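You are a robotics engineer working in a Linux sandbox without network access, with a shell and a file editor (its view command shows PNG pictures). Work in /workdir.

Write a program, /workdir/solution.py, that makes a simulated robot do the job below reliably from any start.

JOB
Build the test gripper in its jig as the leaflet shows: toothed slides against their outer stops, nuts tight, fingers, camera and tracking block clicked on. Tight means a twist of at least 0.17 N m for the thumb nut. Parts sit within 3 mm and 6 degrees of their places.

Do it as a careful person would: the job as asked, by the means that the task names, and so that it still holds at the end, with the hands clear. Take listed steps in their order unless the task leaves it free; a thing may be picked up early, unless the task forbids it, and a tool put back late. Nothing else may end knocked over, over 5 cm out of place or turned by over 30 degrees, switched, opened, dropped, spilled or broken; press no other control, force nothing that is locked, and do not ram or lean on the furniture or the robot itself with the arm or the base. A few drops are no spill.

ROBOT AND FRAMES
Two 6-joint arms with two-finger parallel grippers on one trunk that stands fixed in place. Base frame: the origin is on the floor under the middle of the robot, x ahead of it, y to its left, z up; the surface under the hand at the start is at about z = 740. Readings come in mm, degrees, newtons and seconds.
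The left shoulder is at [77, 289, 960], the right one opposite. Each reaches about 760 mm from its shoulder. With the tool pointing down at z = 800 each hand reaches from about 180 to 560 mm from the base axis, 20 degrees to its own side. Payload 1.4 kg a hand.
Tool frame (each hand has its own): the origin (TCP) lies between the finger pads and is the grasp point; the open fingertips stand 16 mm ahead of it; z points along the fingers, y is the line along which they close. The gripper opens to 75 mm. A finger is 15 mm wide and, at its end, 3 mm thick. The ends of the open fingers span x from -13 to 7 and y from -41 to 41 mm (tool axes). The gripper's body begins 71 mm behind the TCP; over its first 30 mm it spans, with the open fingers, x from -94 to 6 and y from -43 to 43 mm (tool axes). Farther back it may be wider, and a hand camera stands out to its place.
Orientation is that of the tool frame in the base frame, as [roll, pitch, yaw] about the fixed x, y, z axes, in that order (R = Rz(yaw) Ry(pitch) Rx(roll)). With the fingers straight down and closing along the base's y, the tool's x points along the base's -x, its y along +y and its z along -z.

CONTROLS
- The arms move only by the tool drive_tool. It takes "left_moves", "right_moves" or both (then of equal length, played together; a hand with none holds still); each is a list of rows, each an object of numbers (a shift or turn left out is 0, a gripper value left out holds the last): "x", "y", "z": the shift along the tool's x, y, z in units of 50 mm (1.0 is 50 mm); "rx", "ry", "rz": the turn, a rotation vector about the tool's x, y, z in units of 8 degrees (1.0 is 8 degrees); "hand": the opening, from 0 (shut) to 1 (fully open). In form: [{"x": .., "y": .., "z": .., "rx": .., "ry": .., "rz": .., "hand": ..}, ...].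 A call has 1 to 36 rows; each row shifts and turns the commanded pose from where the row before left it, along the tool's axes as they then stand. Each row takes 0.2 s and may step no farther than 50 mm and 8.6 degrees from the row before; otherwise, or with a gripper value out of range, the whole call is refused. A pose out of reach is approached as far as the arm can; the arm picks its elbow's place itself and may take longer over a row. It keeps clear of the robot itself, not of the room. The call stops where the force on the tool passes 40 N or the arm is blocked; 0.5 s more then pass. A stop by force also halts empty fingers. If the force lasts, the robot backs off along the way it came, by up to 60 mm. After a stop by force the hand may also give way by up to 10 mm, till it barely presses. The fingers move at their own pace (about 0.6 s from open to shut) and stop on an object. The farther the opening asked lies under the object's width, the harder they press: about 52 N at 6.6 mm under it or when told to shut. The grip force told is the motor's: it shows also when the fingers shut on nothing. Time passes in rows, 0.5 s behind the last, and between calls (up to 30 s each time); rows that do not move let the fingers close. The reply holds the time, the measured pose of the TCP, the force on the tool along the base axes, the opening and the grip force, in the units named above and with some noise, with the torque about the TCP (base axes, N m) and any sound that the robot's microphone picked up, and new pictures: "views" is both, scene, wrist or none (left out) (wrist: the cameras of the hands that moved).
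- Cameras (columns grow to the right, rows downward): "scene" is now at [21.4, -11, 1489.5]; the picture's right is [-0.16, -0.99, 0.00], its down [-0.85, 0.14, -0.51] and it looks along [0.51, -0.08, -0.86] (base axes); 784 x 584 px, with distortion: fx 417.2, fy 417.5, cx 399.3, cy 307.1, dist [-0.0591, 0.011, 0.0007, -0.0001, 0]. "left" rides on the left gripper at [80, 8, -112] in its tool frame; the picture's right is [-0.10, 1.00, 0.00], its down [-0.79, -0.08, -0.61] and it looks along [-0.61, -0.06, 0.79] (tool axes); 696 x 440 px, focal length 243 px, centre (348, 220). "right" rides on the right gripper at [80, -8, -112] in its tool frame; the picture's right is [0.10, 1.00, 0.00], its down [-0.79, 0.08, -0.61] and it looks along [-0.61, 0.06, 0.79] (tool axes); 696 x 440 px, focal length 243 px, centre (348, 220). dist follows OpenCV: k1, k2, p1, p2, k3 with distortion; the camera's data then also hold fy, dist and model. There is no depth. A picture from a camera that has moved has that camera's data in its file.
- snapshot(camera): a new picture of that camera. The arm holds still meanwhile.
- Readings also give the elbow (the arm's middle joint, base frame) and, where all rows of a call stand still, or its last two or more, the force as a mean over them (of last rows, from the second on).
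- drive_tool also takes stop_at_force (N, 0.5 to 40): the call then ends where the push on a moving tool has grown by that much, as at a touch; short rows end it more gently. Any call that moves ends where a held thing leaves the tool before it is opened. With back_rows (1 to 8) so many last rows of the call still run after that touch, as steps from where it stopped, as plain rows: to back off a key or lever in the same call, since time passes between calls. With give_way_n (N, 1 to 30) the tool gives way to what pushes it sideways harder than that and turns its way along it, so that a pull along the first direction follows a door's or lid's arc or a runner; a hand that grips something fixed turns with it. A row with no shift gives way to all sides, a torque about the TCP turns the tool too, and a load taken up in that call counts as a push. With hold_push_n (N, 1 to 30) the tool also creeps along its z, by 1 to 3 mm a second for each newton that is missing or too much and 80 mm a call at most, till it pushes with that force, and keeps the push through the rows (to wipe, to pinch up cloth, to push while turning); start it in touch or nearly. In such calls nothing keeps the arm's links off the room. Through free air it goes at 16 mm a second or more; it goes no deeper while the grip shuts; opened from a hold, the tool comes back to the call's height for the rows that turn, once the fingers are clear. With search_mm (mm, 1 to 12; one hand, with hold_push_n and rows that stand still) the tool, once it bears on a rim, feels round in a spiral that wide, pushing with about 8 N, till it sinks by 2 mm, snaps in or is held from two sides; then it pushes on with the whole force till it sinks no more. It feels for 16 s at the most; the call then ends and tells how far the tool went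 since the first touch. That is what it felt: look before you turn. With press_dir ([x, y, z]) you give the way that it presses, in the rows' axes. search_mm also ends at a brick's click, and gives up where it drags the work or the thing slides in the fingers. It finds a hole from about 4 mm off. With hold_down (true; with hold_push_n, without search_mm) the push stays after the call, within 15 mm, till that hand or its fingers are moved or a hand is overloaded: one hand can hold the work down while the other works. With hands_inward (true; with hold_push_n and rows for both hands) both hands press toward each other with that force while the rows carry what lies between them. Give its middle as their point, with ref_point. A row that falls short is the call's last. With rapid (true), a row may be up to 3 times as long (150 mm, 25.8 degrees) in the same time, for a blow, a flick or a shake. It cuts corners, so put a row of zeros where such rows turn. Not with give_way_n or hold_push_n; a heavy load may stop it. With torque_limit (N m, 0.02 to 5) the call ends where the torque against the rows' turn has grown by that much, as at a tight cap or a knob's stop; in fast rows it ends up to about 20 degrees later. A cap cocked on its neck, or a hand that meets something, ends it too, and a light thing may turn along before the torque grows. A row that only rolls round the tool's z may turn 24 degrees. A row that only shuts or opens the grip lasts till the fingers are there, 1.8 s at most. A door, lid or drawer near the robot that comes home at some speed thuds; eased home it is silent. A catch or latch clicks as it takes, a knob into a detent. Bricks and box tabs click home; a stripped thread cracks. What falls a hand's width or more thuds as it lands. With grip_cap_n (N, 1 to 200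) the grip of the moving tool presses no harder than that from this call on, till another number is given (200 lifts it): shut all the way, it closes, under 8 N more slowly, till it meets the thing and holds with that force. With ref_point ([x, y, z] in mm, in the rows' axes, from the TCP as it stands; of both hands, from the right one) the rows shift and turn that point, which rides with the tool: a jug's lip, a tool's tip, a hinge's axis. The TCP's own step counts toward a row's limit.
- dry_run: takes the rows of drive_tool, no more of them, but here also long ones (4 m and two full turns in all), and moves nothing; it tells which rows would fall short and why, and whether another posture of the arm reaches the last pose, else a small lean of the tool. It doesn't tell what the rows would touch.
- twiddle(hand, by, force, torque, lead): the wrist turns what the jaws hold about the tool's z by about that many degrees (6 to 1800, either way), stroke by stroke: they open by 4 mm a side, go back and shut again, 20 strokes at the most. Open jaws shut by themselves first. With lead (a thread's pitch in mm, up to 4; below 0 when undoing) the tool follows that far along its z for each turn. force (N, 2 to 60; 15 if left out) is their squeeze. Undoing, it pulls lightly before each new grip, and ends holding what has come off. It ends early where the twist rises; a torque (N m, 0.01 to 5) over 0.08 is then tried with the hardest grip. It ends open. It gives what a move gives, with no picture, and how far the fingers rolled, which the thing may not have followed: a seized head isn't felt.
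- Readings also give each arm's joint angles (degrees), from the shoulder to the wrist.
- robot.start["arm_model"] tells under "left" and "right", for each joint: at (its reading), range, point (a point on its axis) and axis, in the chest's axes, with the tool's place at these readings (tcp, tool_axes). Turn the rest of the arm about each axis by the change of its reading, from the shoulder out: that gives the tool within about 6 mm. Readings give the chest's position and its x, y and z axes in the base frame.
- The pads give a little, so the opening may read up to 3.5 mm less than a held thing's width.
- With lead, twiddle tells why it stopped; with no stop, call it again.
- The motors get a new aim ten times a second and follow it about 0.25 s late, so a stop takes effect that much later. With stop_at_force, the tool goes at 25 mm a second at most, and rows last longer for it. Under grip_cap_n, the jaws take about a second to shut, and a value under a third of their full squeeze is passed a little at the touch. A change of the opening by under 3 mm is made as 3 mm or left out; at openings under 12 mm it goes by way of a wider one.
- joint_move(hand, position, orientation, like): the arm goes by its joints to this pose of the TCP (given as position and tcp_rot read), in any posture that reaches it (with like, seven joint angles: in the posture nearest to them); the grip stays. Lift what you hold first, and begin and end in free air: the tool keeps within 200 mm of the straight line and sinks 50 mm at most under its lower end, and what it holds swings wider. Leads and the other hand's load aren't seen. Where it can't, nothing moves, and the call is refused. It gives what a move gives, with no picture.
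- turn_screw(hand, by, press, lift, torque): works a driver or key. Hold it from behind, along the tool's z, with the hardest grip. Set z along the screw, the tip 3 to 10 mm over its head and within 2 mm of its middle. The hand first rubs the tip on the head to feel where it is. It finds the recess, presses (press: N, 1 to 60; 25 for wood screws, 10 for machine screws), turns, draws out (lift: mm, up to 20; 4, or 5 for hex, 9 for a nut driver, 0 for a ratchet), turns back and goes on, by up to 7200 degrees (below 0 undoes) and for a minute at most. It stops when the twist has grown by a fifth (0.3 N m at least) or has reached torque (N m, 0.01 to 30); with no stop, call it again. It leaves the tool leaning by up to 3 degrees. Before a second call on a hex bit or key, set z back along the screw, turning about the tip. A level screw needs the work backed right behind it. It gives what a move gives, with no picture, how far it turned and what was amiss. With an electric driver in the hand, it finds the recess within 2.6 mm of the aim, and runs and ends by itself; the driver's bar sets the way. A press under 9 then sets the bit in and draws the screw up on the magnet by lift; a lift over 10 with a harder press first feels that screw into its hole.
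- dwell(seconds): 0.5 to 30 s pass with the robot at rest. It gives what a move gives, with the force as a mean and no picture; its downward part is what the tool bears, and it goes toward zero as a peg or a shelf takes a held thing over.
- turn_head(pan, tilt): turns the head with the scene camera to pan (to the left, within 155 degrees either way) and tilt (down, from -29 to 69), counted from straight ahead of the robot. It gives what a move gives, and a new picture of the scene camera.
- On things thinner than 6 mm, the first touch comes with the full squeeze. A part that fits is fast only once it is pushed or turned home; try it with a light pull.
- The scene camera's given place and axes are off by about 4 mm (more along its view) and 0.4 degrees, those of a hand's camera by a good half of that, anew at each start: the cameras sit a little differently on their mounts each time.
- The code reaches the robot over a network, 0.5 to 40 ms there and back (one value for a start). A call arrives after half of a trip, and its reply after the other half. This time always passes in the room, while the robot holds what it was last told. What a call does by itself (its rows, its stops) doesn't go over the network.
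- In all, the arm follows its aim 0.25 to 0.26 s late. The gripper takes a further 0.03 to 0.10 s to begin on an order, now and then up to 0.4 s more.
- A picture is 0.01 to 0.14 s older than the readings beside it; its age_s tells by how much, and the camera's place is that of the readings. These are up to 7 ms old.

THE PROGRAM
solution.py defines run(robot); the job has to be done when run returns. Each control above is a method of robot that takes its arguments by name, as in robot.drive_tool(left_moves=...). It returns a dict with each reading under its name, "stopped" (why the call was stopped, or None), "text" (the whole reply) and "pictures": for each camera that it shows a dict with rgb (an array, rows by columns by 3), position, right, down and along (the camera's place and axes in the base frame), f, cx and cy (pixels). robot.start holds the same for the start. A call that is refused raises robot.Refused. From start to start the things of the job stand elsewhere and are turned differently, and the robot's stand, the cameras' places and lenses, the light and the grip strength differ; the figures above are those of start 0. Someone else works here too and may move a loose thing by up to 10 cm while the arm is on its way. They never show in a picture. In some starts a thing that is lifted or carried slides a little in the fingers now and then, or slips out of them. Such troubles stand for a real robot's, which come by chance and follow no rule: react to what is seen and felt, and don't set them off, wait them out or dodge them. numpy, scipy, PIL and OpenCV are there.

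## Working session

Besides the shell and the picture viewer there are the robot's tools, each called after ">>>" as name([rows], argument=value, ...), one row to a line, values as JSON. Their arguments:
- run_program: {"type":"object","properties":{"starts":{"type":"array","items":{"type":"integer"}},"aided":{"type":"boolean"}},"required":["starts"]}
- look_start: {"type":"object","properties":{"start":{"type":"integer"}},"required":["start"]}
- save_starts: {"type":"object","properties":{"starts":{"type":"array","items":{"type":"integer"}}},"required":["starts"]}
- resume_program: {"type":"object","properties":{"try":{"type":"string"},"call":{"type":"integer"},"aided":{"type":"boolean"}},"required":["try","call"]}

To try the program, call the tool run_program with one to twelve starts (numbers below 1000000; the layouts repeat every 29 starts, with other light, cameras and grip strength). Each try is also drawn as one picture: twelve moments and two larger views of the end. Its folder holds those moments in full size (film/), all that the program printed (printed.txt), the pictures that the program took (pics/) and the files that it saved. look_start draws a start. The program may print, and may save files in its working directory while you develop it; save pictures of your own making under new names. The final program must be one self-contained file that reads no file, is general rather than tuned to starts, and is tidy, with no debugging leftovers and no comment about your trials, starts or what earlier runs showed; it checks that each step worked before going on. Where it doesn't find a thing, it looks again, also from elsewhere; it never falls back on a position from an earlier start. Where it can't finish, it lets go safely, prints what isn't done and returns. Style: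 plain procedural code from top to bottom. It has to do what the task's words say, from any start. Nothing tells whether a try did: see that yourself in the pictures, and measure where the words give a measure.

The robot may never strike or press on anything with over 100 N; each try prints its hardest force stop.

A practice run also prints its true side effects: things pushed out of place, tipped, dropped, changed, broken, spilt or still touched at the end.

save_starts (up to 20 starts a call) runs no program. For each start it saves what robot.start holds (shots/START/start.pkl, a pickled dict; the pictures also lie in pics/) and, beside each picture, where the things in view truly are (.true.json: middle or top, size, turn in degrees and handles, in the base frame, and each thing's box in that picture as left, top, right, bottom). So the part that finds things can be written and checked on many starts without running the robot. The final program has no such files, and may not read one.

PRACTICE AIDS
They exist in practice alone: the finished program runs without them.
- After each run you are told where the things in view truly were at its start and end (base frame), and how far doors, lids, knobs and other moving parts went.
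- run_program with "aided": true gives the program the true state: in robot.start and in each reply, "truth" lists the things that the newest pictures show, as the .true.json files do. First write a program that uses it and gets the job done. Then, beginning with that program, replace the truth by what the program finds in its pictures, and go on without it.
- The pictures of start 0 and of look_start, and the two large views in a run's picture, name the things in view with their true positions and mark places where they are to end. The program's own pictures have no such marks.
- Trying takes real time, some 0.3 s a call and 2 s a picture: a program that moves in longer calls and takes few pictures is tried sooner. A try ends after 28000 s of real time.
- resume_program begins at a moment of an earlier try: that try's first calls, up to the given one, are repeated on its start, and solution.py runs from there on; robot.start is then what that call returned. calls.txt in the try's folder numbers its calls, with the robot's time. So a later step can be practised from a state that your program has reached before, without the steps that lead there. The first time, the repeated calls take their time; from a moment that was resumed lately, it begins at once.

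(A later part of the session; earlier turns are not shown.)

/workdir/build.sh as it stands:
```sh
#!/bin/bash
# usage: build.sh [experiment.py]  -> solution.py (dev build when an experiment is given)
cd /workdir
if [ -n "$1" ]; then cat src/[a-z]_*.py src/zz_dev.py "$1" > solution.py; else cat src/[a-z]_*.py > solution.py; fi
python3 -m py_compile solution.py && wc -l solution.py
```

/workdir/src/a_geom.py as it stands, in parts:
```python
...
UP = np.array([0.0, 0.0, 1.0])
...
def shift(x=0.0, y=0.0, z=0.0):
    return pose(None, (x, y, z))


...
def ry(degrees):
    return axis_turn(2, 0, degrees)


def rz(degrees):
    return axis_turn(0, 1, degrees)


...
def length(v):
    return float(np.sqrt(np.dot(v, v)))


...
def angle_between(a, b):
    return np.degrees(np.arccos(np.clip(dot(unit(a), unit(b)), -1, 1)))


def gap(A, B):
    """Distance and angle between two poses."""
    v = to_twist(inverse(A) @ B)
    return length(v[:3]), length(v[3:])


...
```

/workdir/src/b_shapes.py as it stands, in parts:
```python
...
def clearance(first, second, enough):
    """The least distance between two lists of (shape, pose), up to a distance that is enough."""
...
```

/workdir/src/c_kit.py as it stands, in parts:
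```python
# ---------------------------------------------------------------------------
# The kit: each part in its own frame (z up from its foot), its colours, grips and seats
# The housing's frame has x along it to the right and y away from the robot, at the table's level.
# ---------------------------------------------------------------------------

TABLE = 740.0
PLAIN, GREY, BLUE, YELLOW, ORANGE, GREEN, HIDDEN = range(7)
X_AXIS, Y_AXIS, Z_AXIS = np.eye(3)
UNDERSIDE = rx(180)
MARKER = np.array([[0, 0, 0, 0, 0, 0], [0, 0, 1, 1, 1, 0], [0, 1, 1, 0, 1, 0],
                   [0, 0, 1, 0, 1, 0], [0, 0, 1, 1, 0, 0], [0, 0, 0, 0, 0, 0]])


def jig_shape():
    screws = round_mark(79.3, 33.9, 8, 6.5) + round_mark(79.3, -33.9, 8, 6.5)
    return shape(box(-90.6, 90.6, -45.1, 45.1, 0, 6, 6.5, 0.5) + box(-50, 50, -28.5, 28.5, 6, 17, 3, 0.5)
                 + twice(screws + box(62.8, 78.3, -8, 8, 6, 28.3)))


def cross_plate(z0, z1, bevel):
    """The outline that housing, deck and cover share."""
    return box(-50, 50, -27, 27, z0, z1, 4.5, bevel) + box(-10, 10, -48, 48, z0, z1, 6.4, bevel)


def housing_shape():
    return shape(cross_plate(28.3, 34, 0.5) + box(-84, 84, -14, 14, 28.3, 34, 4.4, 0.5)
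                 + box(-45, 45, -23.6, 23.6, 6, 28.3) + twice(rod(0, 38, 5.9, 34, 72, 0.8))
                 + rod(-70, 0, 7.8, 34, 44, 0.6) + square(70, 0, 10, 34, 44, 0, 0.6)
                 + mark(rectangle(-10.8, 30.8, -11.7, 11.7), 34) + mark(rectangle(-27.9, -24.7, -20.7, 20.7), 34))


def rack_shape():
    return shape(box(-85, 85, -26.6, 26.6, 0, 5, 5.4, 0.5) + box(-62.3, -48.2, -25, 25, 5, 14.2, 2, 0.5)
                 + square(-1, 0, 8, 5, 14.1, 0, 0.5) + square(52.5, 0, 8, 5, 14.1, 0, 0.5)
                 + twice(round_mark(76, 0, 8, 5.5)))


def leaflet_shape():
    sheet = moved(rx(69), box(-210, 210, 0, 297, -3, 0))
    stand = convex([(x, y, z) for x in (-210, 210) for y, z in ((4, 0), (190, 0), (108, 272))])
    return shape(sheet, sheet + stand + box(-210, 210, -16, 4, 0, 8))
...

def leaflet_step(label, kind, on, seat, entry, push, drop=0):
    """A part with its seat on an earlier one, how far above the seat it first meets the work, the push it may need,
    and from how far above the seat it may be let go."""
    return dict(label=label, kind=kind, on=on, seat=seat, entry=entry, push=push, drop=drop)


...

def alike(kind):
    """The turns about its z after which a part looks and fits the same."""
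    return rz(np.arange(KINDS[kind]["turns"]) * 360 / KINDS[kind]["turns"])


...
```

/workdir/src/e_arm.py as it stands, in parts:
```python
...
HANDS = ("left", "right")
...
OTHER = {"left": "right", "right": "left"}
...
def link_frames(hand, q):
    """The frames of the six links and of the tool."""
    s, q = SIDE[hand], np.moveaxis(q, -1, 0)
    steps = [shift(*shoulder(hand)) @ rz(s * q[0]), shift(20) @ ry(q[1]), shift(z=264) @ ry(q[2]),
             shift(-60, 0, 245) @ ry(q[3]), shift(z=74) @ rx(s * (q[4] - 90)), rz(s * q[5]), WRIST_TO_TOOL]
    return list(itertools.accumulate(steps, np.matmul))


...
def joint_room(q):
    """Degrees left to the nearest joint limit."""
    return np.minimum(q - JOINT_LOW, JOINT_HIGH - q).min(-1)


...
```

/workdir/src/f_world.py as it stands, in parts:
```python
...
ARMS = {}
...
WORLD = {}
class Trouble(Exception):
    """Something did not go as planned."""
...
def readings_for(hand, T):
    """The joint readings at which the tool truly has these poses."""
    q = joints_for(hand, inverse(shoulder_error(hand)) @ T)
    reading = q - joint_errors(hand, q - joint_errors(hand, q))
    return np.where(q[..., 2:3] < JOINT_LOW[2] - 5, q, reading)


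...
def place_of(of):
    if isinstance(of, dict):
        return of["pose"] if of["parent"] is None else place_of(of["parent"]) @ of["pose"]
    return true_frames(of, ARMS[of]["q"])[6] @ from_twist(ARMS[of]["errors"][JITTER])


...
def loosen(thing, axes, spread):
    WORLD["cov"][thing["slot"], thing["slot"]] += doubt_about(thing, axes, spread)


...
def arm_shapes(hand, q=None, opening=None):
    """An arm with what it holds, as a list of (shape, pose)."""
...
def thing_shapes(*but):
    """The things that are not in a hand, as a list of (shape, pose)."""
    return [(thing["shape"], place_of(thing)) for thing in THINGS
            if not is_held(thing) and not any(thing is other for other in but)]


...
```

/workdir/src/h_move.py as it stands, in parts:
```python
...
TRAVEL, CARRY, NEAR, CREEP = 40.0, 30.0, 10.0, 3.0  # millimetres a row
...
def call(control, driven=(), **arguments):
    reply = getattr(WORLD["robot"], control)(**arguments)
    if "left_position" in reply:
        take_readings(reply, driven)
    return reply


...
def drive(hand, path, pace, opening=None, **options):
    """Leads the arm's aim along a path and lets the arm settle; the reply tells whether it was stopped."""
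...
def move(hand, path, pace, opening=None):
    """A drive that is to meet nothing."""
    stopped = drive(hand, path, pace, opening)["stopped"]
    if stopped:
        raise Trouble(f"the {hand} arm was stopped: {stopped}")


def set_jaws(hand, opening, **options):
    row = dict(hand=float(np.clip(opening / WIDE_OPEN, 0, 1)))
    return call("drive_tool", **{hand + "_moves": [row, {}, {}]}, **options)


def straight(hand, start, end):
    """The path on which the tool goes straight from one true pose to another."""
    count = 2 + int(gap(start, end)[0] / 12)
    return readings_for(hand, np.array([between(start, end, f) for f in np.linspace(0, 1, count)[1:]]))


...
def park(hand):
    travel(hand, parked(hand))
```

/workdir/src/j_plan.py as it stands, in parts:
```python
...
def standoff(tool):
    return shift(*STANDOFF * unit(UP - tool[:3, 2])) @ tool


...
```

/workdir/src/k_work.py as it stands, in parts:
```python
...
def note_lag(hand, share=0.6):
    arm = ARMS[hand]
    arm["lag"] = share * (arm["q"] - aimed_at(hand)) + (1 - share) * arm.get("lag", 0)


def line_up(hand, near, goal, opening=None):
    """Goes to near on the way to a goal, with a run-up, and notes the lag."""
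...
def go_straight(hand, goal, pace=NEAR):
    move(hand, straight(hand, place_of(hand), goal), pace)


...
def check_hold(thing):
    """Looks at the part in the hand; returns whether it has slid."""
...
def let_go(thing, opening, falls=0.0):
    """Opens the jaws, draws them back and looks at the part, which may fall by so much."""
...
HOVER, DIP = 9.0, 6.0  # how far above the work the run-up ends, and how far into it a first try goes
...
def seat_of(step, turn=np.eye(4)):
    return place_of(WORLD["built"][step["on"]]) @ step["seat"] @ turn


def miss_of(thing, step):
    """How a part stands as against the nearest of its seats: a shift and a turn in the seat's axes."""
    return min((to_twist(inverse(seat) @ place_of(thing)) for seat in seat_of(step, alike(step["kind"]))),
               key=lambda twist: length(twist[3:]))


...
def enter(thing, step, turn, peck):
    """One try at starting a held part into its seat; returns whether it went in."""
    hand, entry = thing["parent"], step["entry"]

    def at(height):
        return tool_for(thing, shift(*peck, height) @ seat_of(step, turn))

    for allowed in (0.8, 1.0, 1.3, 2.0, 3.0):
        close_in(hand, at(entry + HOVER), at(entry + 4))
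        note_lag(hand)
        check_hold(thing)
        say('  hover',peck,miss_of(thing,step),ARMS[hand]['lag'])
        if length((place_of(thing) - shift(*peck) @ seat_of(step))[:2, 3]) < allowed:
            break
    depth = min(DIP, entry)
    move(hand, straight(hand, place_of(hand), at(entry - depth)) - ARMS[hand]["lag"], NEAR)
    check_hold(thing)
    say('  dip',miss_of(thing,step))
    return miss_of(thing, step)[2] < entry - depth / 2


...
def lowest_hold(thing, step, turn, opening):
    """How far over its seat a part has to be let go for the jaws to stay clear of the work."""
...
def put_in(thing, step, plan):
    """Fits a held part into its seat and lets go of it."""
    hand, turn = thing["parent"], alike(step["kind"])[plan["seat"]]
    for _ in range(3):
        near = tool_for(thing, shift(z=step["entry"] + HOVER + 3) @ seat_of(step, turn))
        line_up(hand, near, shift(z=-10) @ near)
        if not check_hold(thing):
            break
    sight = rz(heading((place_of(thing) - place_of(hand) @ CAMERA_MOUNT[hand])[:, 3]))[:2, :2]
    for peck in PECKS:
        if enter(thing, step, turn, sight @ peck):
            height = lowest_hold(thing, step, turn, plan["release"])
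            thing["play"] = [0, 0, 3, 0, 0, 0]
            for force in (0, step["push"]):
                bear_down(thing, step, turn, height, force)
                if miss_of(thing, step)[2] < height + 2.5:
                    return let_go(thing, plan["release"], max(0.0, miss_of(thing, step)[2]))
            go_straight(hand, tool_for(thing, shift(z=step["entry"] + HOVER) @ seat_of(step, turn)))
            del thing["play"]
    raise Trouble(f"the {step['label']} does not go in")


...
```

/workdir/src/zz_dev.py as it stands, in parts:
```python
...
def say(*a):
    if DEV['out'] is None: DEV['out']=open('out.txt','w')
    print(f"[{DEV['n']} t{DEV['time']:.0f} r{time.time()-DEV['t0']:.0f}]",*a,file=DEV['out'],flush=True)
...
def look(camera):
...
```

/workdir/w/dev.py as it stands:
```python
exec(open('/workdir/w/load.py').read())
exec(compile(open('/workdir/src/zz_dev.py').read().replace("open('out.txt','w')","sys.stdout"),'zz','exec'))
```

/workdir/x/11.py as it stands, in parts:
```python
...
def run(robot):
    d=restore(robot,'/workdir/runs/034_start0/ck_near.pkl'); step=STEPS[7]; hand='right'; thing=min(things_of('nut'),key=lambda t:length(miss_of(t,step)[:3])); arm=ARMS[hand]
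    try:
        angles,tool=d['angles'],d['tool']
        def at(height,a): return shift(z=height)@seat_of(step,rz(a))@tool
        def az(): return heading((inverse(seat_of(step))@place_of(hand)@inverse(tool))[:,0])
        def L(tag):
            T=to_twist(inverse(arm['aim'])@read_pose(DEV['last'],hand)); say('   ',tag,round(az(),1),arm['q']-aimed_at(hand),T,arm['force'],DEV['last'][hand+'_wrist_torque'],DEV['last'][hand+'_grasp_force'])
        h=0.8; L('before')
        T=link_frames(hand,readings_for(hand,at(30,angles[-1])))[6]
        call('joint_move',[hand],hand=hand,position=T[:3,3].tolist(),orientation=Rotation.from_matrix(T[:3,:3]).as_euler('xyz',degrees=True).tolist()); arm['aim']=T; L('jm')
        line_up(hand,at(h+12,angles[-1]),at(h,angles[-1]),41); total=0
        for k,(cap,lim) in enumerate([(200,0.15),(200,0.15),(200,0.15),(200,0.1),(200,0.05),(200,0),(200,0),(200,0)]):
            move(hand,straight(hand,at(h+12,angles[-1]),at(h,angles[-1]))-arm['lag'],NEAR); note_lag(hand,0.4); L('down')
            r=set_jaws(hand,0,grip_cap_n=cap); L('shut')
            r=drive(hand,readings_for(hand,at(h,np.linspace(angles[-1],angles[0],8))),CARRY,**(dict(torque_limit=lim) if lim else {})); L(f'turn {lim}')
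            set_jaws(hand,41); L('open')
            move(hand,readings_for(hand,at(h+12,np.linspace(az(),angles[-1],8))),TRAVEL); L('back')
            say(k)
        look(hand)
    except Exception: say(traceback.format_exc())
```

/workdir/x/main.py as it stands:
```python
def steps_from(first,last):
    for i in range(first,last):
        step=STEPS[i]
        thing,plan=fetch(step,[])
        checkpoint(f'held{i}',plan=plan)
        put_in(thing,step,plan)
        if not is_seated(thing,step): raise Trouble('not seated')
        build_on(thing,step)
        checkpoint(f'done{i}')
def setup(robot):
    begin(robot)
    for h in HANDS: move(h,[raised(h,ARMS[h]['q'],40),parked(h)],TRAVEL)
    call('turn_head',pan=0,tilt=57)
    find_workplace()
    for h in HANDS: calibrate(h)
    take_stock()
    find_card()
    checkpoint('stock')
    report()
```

```bash
cd /workdir && ./o "" 400 | grep -v ' open\| shut'
```

```text
/workdir/runs/042_start0
[477 t0 r0]     before 144.8 [-0.49  1.35 -2.79  0.95 -0.12 -0.28] [-3.85 -7.89  0.1   0.39 -0.47 -0.03] [-1.4  0.   0.3] [0.0, 0.02, -0.02] 0.2
[478 t856 r0]     jm 144.9 [-0.18  0.65  0.15 -0.3  -0.04 -0.09] [ 4.75 -1.24  4.69 -0.15  0.39  0.21] [-2.4 -1.6 -1. ] [0.03, -0.04, 0.03] 0.1
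[481 t860 r1]     down 144.9 [-0.18 -0.73  0.6  -0.42 -0.29 -0.31] [-2.24 -1.16 -3.66  0.08 -0.6  -0.33] [0.1 0.5 0.1] [0.0, -0.02, 0.02] 0.0
[483 t865 r7]     turn 0.15 71.0 [ 0.05  0.01  0.59 -0.45 -0.6  -0.91] [ 3.53 -0.2   1.55 -0.33  0.53 -1.  ] [-1.4 -0.4 -0.9] [0.04, -0.11, 0.12] 52.0
[485 t870 r8]     back 144.9 [ 0.18 -0.21 -0.16  0.16  0.37  0.09] [-2.09  0.39 -1.62  0.32 -0.01 -0.12] [-2.6  0.2 -0.4] [-0.01, -0.02, 0.01] 0.0
[485 t870 r8] 0
[486 t871 r8]     down 144.8 [-0.02 -0.57  0.47 -0.3   0.06 -0.1 ] [-1.68 -0.43 -2.63  0.23 -0.31 -0.2 ] [-6.2 -1.  -0.3] [0.01, -0.04, -0.04] 0.1
[488 t876 r15]     turn 0.15 72.1 [-0.09 -0.17  0.65 -0.93 -0.87 -2.11] [ 1.07  0.24  0.97 -0.86  0.32 -1.87] [-0.7 -1.2 -1.7] [-0.04, -0.06, 0.22] 51.6
[490 t882 r17]     back 144.8 [ 0.11 -0.31  0.43 -0.52  0.29  0.17] [-1.18 -0.04 -0.5   0.38 -0.21 -0.04] [-6.4 -1.8 -2. ] [0.01, -0.05, 0.05] 0.0
[490 t882 r17] 1
[491 t883 r17]     down 144.7 [ 0.07 -0.32 -0.29  0.46  0.08  0.15] [-2.63  0.36 -3.08  0.1  -0.09  0.05] [ 0.  -1.   0.5] [-0.02, 0.05, 0.03] 0.1
[493 t888 r25]     turn 0.15 71.2 [-0.03 -0.08  0.17 -0.47 -0.65 -1.09] [ 0.35  1.26 -0.09 -0.69  0.22 -0.94] [-0.9  0.  -1.7] [0.0, -0.12, 0.04] 51.9
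[495 t893 r28]     back 144.8 [ 0.04 -0.47  0.53 -0.54 -0.    0.29] [-1.77  0.27 -1.45  0.19 -0.41  0.11] [-0.9 -1.2  0.4] [0.02, -0.01, -0.01] 0.0
[495 t893 r28] 2
[496 t894 r28]     down 144.8 [ 0.08 -0.2  -0.18  0.15  0.14  0.17] [-2.19  0.13 -1.73  0.18 -0.13  0.03] [-2.  -1.   0.2] [0.02, 0.01, 0.0] 0.1
[498 t899 r37]     turn 0.1 72.3 [-0.23 -0.12  0.26 -0.97 -0.98 -2.46] [-1.51  0.84  0.6  -1.12  0.13 -1.97] [-4.7 -4.4 -1. ] [0.05, 0.02, 0.38] 51.4
[500 t904 r43]     back 144.8 [ 0.21 -0.32  0.11 -0.18  0.48  0.25] [-2.27  0.38 -1.43  0.48 -0.11 -0.05] [-0.7 -1.4 -1. ] [-0.02, 0.0, -0.04] 0.0
[500 t904 r43] 3
[501 t906 r44]     down 144.8 [ 0.21 -0.9   0.7  -0.26  0.5   0.18] [-2.56  0.91 -3.85  0.53 -0.16 -0.13] [-1.8 -0.8 -0.1] [-0.05, 0.01, 0.04] 0.1
[503 t909 r48]   TEXT stopped in row 4 (right hand): the torque grew by the amount asked; the commanded pose is now the measured one ['stopped in row 4 (right hand): the torque grew by the amount asked; the commanded pose is now the measured one']
[503 t909 r48]     turn 0.05 134.8 [0. 0. 0. 0. 0. 0.] [ 0.  0. -0.  0.  0.  0.] [-0.3 -0.1 -1.8] [0.08, -0.08, 0.02] 51.7
[505 t912 r51]     back 144.5 [ 0.17 -0.34  0.45 -0.45  0.4   0.53] [-1.08  0.73 -0.53  0.4  -0.1   0.29] [0.8 0.3 0. ] [-0.04, -0.01, -0.02] 0.1
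[505 t912 r51] 4
[506 t913 r52]     down 144.9 [ 0.16 -0.43 -0.13  0.27  0.28  0.23] [-3.09  0.6  -3.12  0.29 -0.11  0.02] [-0.2 -0.5  0.3] [-0.01, 0.0, 0.01] 0.0
[508 t918 r60]     turn 0 72.4 [-0.08 -0.19  0.38 -0.69 -0.96 -2.45] [ 0.44  0.65 -0.17 -0.97  0.35 -2.21] [-0.4 -1.3  0.7] [-0.03, -0.04, 0.3] 51.7
[510 t924 r62]     back 144.7 [ 0.09 -0.56  0.25 -0.2   0.29  0.27] [-2.84 -0.11 -2.99  0.43 -0.3   0.04] [ 2.5  1.  -0.2] [-0.03, 0.04, 0.02] 0.1
[510 t924 r62] 5
[511 t925 r62]     down 144.8 [ 0.3  -0.64  0.44 -0.28  0.5   0.46] [-2.97  1.47 -2.49  0.49 -0.17  0.06] [-6.5 -2.5  0.4] [0.03, -0.08, 0.02] 0.1
[513 t930 r69]     turn 0 71.5 [-0.12  0.02 -0.31  0.03 -0.9  -1.54] [-0.37  0.96 -0.95 -0.75  0.46 -1.34] [4.6 2.1 0.4] [-0.02, -0.05, 0.08] 52.3
[515 t935 r76]     back 144.8 [ 0.18 -0.07 -0.37  0.32  0.43  0.22] [-1.87  0.29 -1.29  0.34  0.09  0.04] [-1.7 -0.6 -0.2] [0.03, -0.03, 0.0] 0.0
[515 t935 r76] 6
[516 t936 r77]     down 144.8 [ 0.31 -0.49 -0.25  0.33  0.79  0.41] [-3.98  0.5  -3.6   0.71  0.02  0.03] [ 0.6  1.2 -0.1] [-0.03, -0.02, 0.02] 0.0
[518 t941 r86]     turn 0 71.7 [-0.04  0.29 -0.96  0.81 -0.97 -1.64] [ 0.7   0.93 -1.56 -0.56  0.79 -1.65] [-1.4 -1.6 -0.1] [0.03, 0.0, 0.26] 52.3
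[520 t946 r87]     back 144.6 [ 0.19 -0.42  0.18 -0.11  0.66  0.3 ] [-1.94 -0.06 -2.12  0.63 -0.    0.04] [-1.8 -2.1  0.3] [0.0, -0.01, -0.02] 0.0
[520 t946 r87] 7
```

```bash
cd /workdir && python3 - <<'E'
s=open('/workdir/x/11.py').read()
s=s[:s.index('        for k,(cap,lim)')]+'''
        def truth():
            r=call('snapshot',camera=hand); t=min([t for t in r['truth'] if 'nut' in t['name']],key=lambda t:-t['centre'][2]); return t
        say(truth())
        for k,(cap,pace,parts) in enumerate([(200,30,1),(200,30,8),(200,30,4),(200,30,1),(200,30,1),(200,30,1),(200,30,1)]):
            move(hand,straight(hand,at(h+12,angles[-1]),at(h,angles[-1]))-arm['lag'],NEAR); note_lag(hand,0.4)
            r=set_jaws(hand,0,grip_cap_n=cap); say(k,'shut',truth()['yaw'])
            A=np.linspace(angles[-1],angles[0],9)[1:].reshape(parts,-1)
            for a in A:
                r=drive(hand,readings_for(hand,at(h,a)),pace); L('turn'); say('      yaw',truth()['yaw'])
            set_jaws(hand,41); say('      open yaw',truth()['yaw'])
            move(hand,readings_for(hand,at(h+12,np.linspace(az(),angles[-1],8))),TRAVEL)
    except Exception: say(traceback.format_exc())
'''
open('/workdir/x/12.py','w').write(s)
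E
./build.sh x/12.py
```

```text
2224 solution.py
```

>>> resume_program(try="034_start0", call=477, aided=true)

```text
start 0: the program ran to its end; ended at 948 s after 80 calls; force stops 0; side effects: none; picture: runs/043_start0/film.png
truly, at the start (base frame, mm): servo motor middle [341.0, -209.0, 766.0], turned 135.0 degrees; driver card middle [615.0, -264.0, 762.0], turned -90.0 degrees; guide deck middle [688.0, 214.0, 752.0], turned -138.0 degrees; brass pinion middle [502.0, 133.0, 749.0], turned -148.0 degrees; toothed slide middle [422.0, -191.0, 753.0], turned 32.0 degrees; toothed slide middle [359.0, -365.0, 753.0], turned -116.0 degrees; slotted cover middle [396.0, 163.0, 748.0], turned 18.0 degrees; rubber fingertip middle [346.0, -150.0, 749.0], turned -43.0 degrees; rubber fingertip middle [670.0, -91.0, 749.0], turned -125.0 degrees; thumb nut middle [460.0, -68.0, 748.0], turned -145.0 degrees; gripper finger middle [545.0, -303.0, 748.0], turned -102.0 degrees; thumb nut middle [387.0, -92.0, 748.0], turned 98.0 degrees; gripper finger middle [538.0, -441.0, 748.0], turned 98.0 degrees; wrist camera middle [475.0, -410.0, 752.0], turned 175.0 degrees; tracking block middle [491.0, 211.0, 752.0], turned 39.0 degrees; tennis ball middle [389.0, 310.0, 777.0], turned -92.0 degrees
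truly, at the end (base frame, mm): guide deck middle [545.0, -70.0, 786.0], turned -90.0 degrees; brass pinion middle [545.0, -70.0, 800.0], turned 179.0 degrees; toothed slide middle [553.0, -53.0, 804.0], turned 90.0 degrees; toothed slide middle [537.0, -86.0, 804.0], turned -91.0 degrees; slotted cover middle [545.0, -70.0, 807.0], turned -90.0 degrees; rubber fingertip middle [346.0, -150.0, 749.0], turned -43.0 degrees; rubber fingertip middle [670.0, -91.0, 749.0], turned -125.0 degrees; thumb nut middle [583.0, -70.0, 812.0], turned 100.0 degrees; gripper finger middle [545.0, -303.0, 748.0], turned -102.0 degrees; thumb nut middle [387.0, -92.0, 748.0], turned 98.0 degrees; tracking block middle [491.0, 211.0, 752.0], turned 39.0 degrees; gripper housing middle [545.0, -70.0, 779.0], turned -91.0 degrees; gripper leaflet middle [880.0, -62.0, 873.0], turned -87.0 degrees; tennis ball middle [389.0, 310.0, 777.0], turned -92.0 degrees; small grey dish middle [389.0, 310.0, 750.0], turned -92.0 degrees
```

```bash
cd /workdir && ./o "" 400 | grep -v TEXT
```

```text
/workdir/runs/043_start0
[477 t0 r0]     before 144.8 [-0.49  1.35 -2.79  0.95 -0.12 -0.28] [-3.85 -7.89  0.1   0.39 -0.47 -0.03] [-1.4  0.   0.3] [0.0, 0.02, -0.02] 0.2
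[478 t856 r0]     jm 145.0 [-0.2   0.44  0.37 -0.61 -0.15 -0.1 ] [ 3.63 -1.45  4.   -0.11  0.1   0.13] [ 5.8  1.2 -0.1] [-0.01, -0.05, 0.03] 0.1
[481 t859 r1] {'name': 'thumb nut', 'centre': [583.0, -71.0, 812.0], 'size': [25.0, 25.0, 16.0], 'yaw': -58.0, 'tilt': 0, 'foot_top_z': [804.0, 820.0]}
[484 t861 r3] 0 shut -57.0
[485 t865 r8]     turn 71.5 [ 0.01 -0.6   0.77 -0.69 -0.28 -1.57] [-0.77  0.04 -1.89 -0.55 -0.13 -1.4 ] [-0.3 -1.   0.4] [-0.19, 0.05, 0.12] 52.4
[486 t865 r8]       yaw -131.0
[488 t866 r9]       open yaw -130.0
[492 t873 r12] 1 shut -130.0
[493 t874 r13]     turn 137.3 [-0.04  0.41 -1.11  1.08 -0.72 -1.65] [-1.35  0.26 -0.47 -0.78  0.12 -1.53] [1.9 0.5 1.7] [-0.08, 0.0, 0.13] 51.8
[494 t874 r13]       yaw -137.0
[495 t875 r15]     turn 128.2 [-0.01  0.12 -0.38  0.36 -0.95 -1.74] [-0.98  1.21 -0.22 -0.94 -0.07 -1.72] [-5.1 -3.4 -0.5] [0.07, -0.09, 0.31] 51.5
[496 t875 r15]       yaw -145.0
[497 t876 r17]     turn 119.5 [-0.12  0.15 -0.59  0.49 -1.25 -2.44] [-1.36  0.6  -0.67 -1.18  0.02 -2.34] [1.  0.6 2.2] [-0.07, -0.04, 0.23] 51.5
[498 t876 r17]       yaw -151.0
[499 t878 r19]     turn 109.0 [-0.04  0.01 -0.35  0.24 -0.61 -1.42] [-1.31  0.49 -0.9  -0.59 -0.01 -1.39] [-0.6  0.3  0.8] [-0.07, -0.08, 0.13] 51.9
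[500 t878 r19]       yaw -162.0
[501 t879 r21]     turn 99.9 [-0.06 -0.22  0.17 -0.28 -0.76 -1.75] [-0.94  0.56 -1.01 -0.79 -0.09 -1.66] [-1.9 -1.  -1.4] [-0.13, -0.11, 0.21] 52.3
[502 t879 r21]       yaw -170.0
[503 t880 r23]     turn 90.8 [-0.06 -0.18  0.1  -0.32 -0.82 -2.01] [-0.92  0.75 -0.99 -0.87  0.01 -1.88] [-1.4 -0.4  0.4] [-0.09, -0.04, 0.24] 51.5
[504 t880 r23]       yaw -178.0
[505 t881 r25]     turn 81.4 [-0.07 -0.49  0.78 -1.07 -0.71 -2.09] [-1.14  0.66 -0.92 -0.99 -0.2  -1.81] [1.8 0.2 0.8] [-0.11, -0.06, 0.19] 51.8
[506 t881 r25]       yaw 174.0
[507 t882 r27]     turn 72.1 [-0.03 -0.39  0.59 -0.82 -0.88 -2.04] [ 0.13  1.2  -1.08 -1.02  0.22 -1.8 ] [-6.1 -5.  -0.7] [0.14, -0.13, 0.38] 51.6
[508 t882 r28]       yaw 166.0
[510 t884 r29]       open yaw 166.0
[514 t890 r32] 2 shut 166.0
[515 t892 r35]     turn 128.0 [-0.32 -0.    0.23 -0.35 -0.91 -1.89] [ 0.27 -2.06  0.43 -0.69 -0.28 -1.64] [-4.3 -2.  -0.2] [0.04, -0.11, 0.19] 52.5
[516 t892 r35]       yaw 154.0
[517 t893 r38]     turn 109.2 [-0.02  0.06  0.02 -0.18 -0.81 -1.57] [ 0.1   1.01  0.46 -0.8   0.01 -1.55] [-2.4 -2.5 -0.8] [0.08, -0.07, 0.13] 51.5
[518 t893 r38]       yaw 146.0
[519 t895 r41]     turn 90.5 [ 0.02 -0.04  0.   -0.11 -0.71 -1.63] [ 0.33  1.02 -0.48 -0.71  0.19 -1.61] [ 0.7  0.  -0.2] [0.02, -0.14, 0.25] 51.8
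[520 t895 r41]       yaw 138.0
[521 t896 r44]     turn 71.9 [-0.05 -0.5   0.91 -0.9  -0.87 -1.84] [ 0.75  0.44 -0.86 -0.91  0.29 -1.62] [-1.1  0.2  0.4] [-0.1, -0.03, 0.16] 51.7
[522 t896 r45]       yaw 133.0
[524 t898 r47]       open yaw 135.0
[528 t904 r51] 3 shut 136.0
[529 t908 r59]     turn 71.7 [-0.06  0.06 -0.16 -0.22 -0.82 -1.68] [ 0.28  1.09 -0.14 -0.75  0.38 -1.52] [-1.6 -0.9 -0.2] [0.08, -0.11, 0.17] 52.5
[530 t908 r59]       yaw 115.0
[532 t909 r62]       open yaw 116.0
[536 t916 r65] 4 shut 117.0
[537 t920 r72]     turn 71.6 [-0.04 -0.56  1.26 -1.59 -0.62 -1.66] [ 0.    1.07  0.24 -1.01 -0.14 -1.32] [-4.3 -2.3 -1.6] [-0.02, 0.09, 0.19] 52.4
[538 t920 r73]       yaw 100.0
[540 t921 r74]       open yaw 100.0
[544 t927 r76] 5 shut 101.0
[545 t931 r81]     turn 72.8 [-0.14  0.1  -0.27 -0.21 -1.2  -2.87] [ 0.21  0.78 -0.18 -1.03  0.59 -2.63] [ 0.4 -2.2  0.2] [0.0, -0.02, 0.51] 51.9
[546 t931 r82]       yaw 100.0
[548 t932 r83]       open yaw 100.0
[552 t939 r86] 6 shut 100.0
[553 t943 r93]     turn 72.8 [-0.27  0.31 -0.27 -1.   -1.05 -3.05] [-1.9   1.37  2.23 -1.23  0.09 -2.5 ] [-1.2 -2.3 -1.6] [0.08, -0.07, 0.53] 51.4
[554 t943 r93]       yaw 100.0
[556 t944 r94]       open yaw 100.0
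```

```bash
cd /workdir && for d in runs/020_start0 runs/020_start2 runs/010_start0 runs/010_start1 runs/010_start2 runs/010_start3 runs/010_start4 runs/010_start11; do ls -l --time-style=full-iso $d/*.pkl | awk '{print $7}' | sort | sed -n '1p;$p' | tr '\n' ' '; echo $d; done; nproc; df -h /workdir | tail -1; du -sh runs
```

```text
02:58:48.387439566 03:00:26.260717330 runs/020_start0
02:58:48.797826660 03:01:27.306968264 runs/020_start2
02:11:37.127746703 02:11:37.127746703 runs/010_start0
02:11:36.321789396 02:11:36.321789396 runs/010_start1
02:11:14.528330908 02:11:14.528330908 runs/010_start2
02:11:25.121569805 02:11:25.121569805 runs/010_start3
02:11:37.400830298 02:11:37.400830298 runs/010_start4
02:11:14.197493172 02:11:14.197493172 runs/010_start11
2
/dev/vda        252G  3.3G   78G   5% /
1.3G	runs
```

```bash
cd /workdir && python3 - <<'E'
s=open('/workdir/src/c_kit.py').read()
a=s.index('def leaflet_step'); b=s.index('def alike')
s=s[:a]+'''def leaflet_step(label, kind, on, seat, entry, free=0, drop=0, push=6):
    """A part with its seat on an earlier one. Then, as heights over the seat: where it first meets the work, to where
    it goes in freely, and from where it may be let go. Last, the push that it may need."""
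    return dict(label=label, kind=kind, on=on, seat=seat, entry=entry, free=free, drop=drop, push=push)


STEPS = [
    leaflet_step("servo", "servo", "housing", shift(0, 0, 11), 23, drop=10),
    leaflet_step("driver card", "card", "housing", shift(-26.3, 0, 10), 24, drop=5),
    leaflet_step("guide deck", "deck", "housing", shift(0, 0, 34.8), 37),
    leaflet_step("pinion", "pinion", "housing", shift(0, 0, 51), 12, drop=3),
    leaflet_step("left slide", "slide", "housing", rz(180) @ shift(38.3, 0, 51.3), 8, drop=2),
    leaflet_step("right slide", "slide", "housing", shift(38.3, 0, 51.3), 8, drop=2),
    leaflet_step("cover", "cover", "housing", shift(0, 0, 59.8), 12.2),
    leaflet_step("far thumb nut", "nut", "housing", shift(0, 38, 64), 8, free=6),
    leaflet_step("near thumb nut", "nut", "housing", shift(0, -38, 64), 8, free=6),
    leaflet_step("tracking block", "block", "housing", shift(-70, 0, 34), 10, free=4, push=25),
    leaflet_step("wrist camera", "camera", "housing", shift(70, 0, 34), 10, free=4, push=25),
    leaflet_step("left finger", "finger", "left slide", shift(0, 0, 13.4), 12, free=4, push=25),
    leaflet_step("right finger", "finger", "right slide", shift(0, 0, 13.4), 12, free=4, push=25),
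    leaflet_step("left fingertip", "tip", "left finger", shift(-9, 0, 38.6), 16, free=6, push=25),
    leaflet_step("right fingertip", "tip", "right finger", shift(-9, 0, 38.6), 16, free=6, push=25),
]


'''+s[b:]
open('/workdir/src/c_kit.py','w').write(s)

s=open('/workdir/src/k_work.py').read()
s=s.replace('''    depth = min(DIP, entry)
    move(hand, straight(hand, place_of(hand), at(entry - depth)) - ARMS[hand]["lag"], NEAR)
    check_hold(thing)
    say('  dip',miss_of(thing,step))
    return miss_of(thing, step)[2] < entry - depth / 2
''','''    move(hand, straight(hand, place_of(hand), at(entry - DIP)) - ARMS[hand]["lag"], NEAR)
    check_hold(thing)
    say('  dip',miss_of(thing,step))
    return miss_of(thing, step)[2] < (entry + max(entry - DIP, step["free"])) / 2
''')
s=s.replace('''            height = lowest_hold(''','''            if step["kind"] == "nut":
                return let_go(thing, plan["release"])
            height = lowest_hold(''')
open('/workdir/src/k_work.py','w').write(s)

open('/workdir/src/l_nuts.py','w').write('''# ---------------------------------------------------------------------------
# The thumb nuts: a leaning hand turns them stroke by stroke about their studs
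# ---------------------------------------------------------------------------

STROKE_STEP, NUT_OPENING, NUT_PITCH = 7.0, 41.0, 1.0
TIGHT, FIRM = 0.22, 0.4  # twists as read, in N m; the reading is less than 0.05 too high


def plan_strokes(nut, step):
    """The hand and the tool's poses on the seated nut, in clockwise order, of the longest free stroke."""
    around, choices = thing_shapes(nut) + WORLD["clutter"], []
    for hand, lean in itertools.product(HANDS, range(10, 61, 10)):
        tools = rz(-np.arange(0, 480, STROKE_STEP)) @ shift(z=14) @ ry(180 - lean) @ shift(1.5, 0, -11)
        q, count = readings_for(hand, seat_of(step, tools)), 0
        for i in range(len(tools)):
            free = (joint_room(q[i]) > 7 and q[i, 2] > 55
                    and clearance(arm_shapes(hand, q[i], NUT_OPENING), around, 2.5) >= 2.5)
            count = min(count + 1, 18) if free else 0
            if count > 3:
                cost = lean / 10 - count + np.maximum(80 - q[i + 1 - count:i + 1, 2], 0).mean() / 8
                choices.append((cost, hand, tools[i + 1 - count:i + 1]))
    if not choices:
        raise Trouble(f"there is no room to turn the {step['label']}")
    return min(choices, key=lambda choice: choice[0])[1:]


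def stroke(nut, step, hand, tools):
    """Grips the nut and turns it, lets go and swings back over it; returns the twist at the stroke's end."""
    arm, seat = ARMS[hand], shift(z=max(0.0, miss_of(nut, step)[2])) @ seat_of(step)
    move(hand, [readings_for(hand, seat @ tools[0]) - arm["lag"]], NEAR)
    note_lag(hand, 0.4)
    set_jaws(hand, 0)
    gripped = abs(arm["opening"] - 24) < 3
    reply = drive(hand, readings_for(hand, seat @ tools), TRAVEL) if gripped else None
    turned = np.argmin([gap(seat @ tool, place_of(hand))[1] for tool in tools])
    set_jaws(hand, NUT_OPENING)
    move(hand, readings_for(hand, shift(z=10) @ seat @ tools[turned::-1]) - arm["lag"], TRAVEL)
    if not gripped:
        raise Trouble(f"the jaws missed the {step['label']}")
    say('  stroke',turned,reply[hand + "_wrist_torque"],arm['lag'])
    return reply[hand + "_wrist_torque"][2]


def screw_down(nut, step):
    """Turns a nut that stands on its stud until it is down and tight."""
    hand, tools = plan_strokes(nut, step)
    park(OTHER[hand])
    first = shift(z=miss_of(nut, step)[2]) @ seat_of(step, tools[0])
    line_up(hand, shift(z=10) @ first, first, NUT_OPENING)
    per_stroke = NUT_PITCH * STROKE_STEP * (len(tools) - 1) / 360
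    say('  strokes',hand,len(tools),angle_between(tools[0][:3,2],-UP),readings_for(hand,seat_of(step,tools[[0,-1]])))
    twists = []
    for count in range(int((miss_of(nut, step)[2] + 3) / per_stroke * 1.3) + 6):
        if count % 4 == 0:
            loosen(nut, np.eye(4), [0.2, 0.2, 0.3 + 4 * per_stroke, 0.5, 0.5, 0])
            look(hand)
            say('  nut',nut['seen'],miss_of(nut,step))
            if nut["seen"] is False or length(miss_of(nut, step)[:2]) > 3:
                raise Trouble(f"the {step['label']} is off its stud")
        twists.append(stroke(nut, step, hand, tools))
        if max(twists) > FIRM or sum(twist > TIGHT for twist in twists) >= 3:
            loosen(nut, np.eye(4), [0.2, 0.2, 1, 0.5, 0.5, 0])
            go_straight(hand, standoff(place_of(hand)))
            look(hand)
            return
    raise Trouble(f"the {step['label']} does not get tight")


''')
s=open('/workdir/x/main.py').read()
s=s.replace('''        if not is_seated''','''        if step['kind']=='nut': screw_down(thing,step)
        if not is_seated''')
open('/workdir/x/main.py','w').write(s)
s=open('/workdir/src/zz_dev.py').read()
s+='''def resync():
    for hand in HANDS:
        T=link_frames(hand,ARMS[hand]['q'])[6]; T[:3,3]=T[:3,3].round(1); e=Rotation.from_matrix(T[:3,:3]).as_euler('xyz',degrees=True).round(1); T[:3,:3]=Rotation.from_euler('xyz',e,degrees=True).as_matrix()
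        call('joint_move',[hand],hand=hand,position=T[:3,3].tolist(),orientation=e.tolist()); ARMS[hand]['aim']=T
'''
open('/workdir/src/zz_dev.py','w').write(s)
E
./mk "d=restore(robot,'/workdir/runs/032_start0/ck_done6.pkl'); resync(); steps_from(7,11)"
```

```text
2282 solution.py
```

>>> resume_program(try="032_start0", call=233)

```text
start 0: the program ran to its end; ended at 1176 s after 402 calls; force stops 0; side effects: none; picture: runs/044_start0/film.png
truly, at the start (base frame, mm): servo motor middle [341.0, -209.0, 766.0], turned 135.0 degrees; driver card middle [615.0, -264.0, 762.0], turned -90.0 degrees; guide deck middle [688.0, 214.0, 752.0], turned -138.0 degrees; brass pinion middle [502.0, 133.0, 749.0], turned -148.0 degrees; toothed slide middle [422.0, -191.0, 753.0], turned 32.0 degrees; toothed slide middle [359.0, -365.0, 753.0], turned -116.0 degrees; slotted cover middle [396.0, 163.0, 748.0], turned 18.0 degrees; rubber fingertip middle [346.0, -150.0, 749.0], turned -43.0 degrees; rubber fingertip middle [670.0, -91.0, 749.0], turned -125.0 degrees; thumb nut middle [460.0, -68.0, 748.0], turned -145.0 degrees; gripper finger middle [545.0, -303.0, 748.0], turned -102.0 degrees; thumb nut middle [387.0, -92.0, 748.0], turned 98.0 degrees; gripper finger middle [538.0, -441.0, 748.0], turned 98.0 degrees; wrist camera middle [475.0, -410.0, 752.0], turned 175.0 degrees; tracking block middle [491.0, 211.0, 752.0], turned 39.0 degrees; tennis ball middle [389.0, 310.0, 777.0], turned -92.0 degrees
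truly, at the end (base frame, mm): guide deck middle [545.0, -70.0, 786.0], turned -91.0 degrees; brass pinion middle [544.0, -70.0, 800.0], turned 179.0 degrees; toothed slide middle [552.0, -53.0, 804.0], turned 89.0 degrees; toothed slide middle [536.0, -87.0, 804.0], turned -91.0 degrees; slotted cover middle [545.0, -70.0, 807.0], turned -91.0 degrees; rubber fingertip middle [346.0, -150.0, 749.0], turned -43.0 degrees; rubber fingertip middle [670.0, -91.0, 749.0], turned -125.0 degrees; thumb nut middle [583.0, -71.0, 812.0], turned -169.0 degrees; gripper finger middle [545.0, -303.0, 748.0], turned -102.0 degrees; thumb nut middle [507.0, -70.0, 812.0], turned -133.0 degrees; gripper finger middle [538.0, -441.0, 748.0], turned 98.0 degrees; wrist camera middle [544.0, -140.0, 790.0], turned -91.0 degrees; tracking block middle [546.0, -1.0, 787.0], turned -92.0 degrees; gripper housing middle [545.0, -70.0, 779.0], turned -91.0 degrees; tennis ball middle [389.0, 310.0, 777.0], turned -92.0 degrees; gripper leaflet middle [880.0, -62.0, 873.0], turned -87.0 degrees
```

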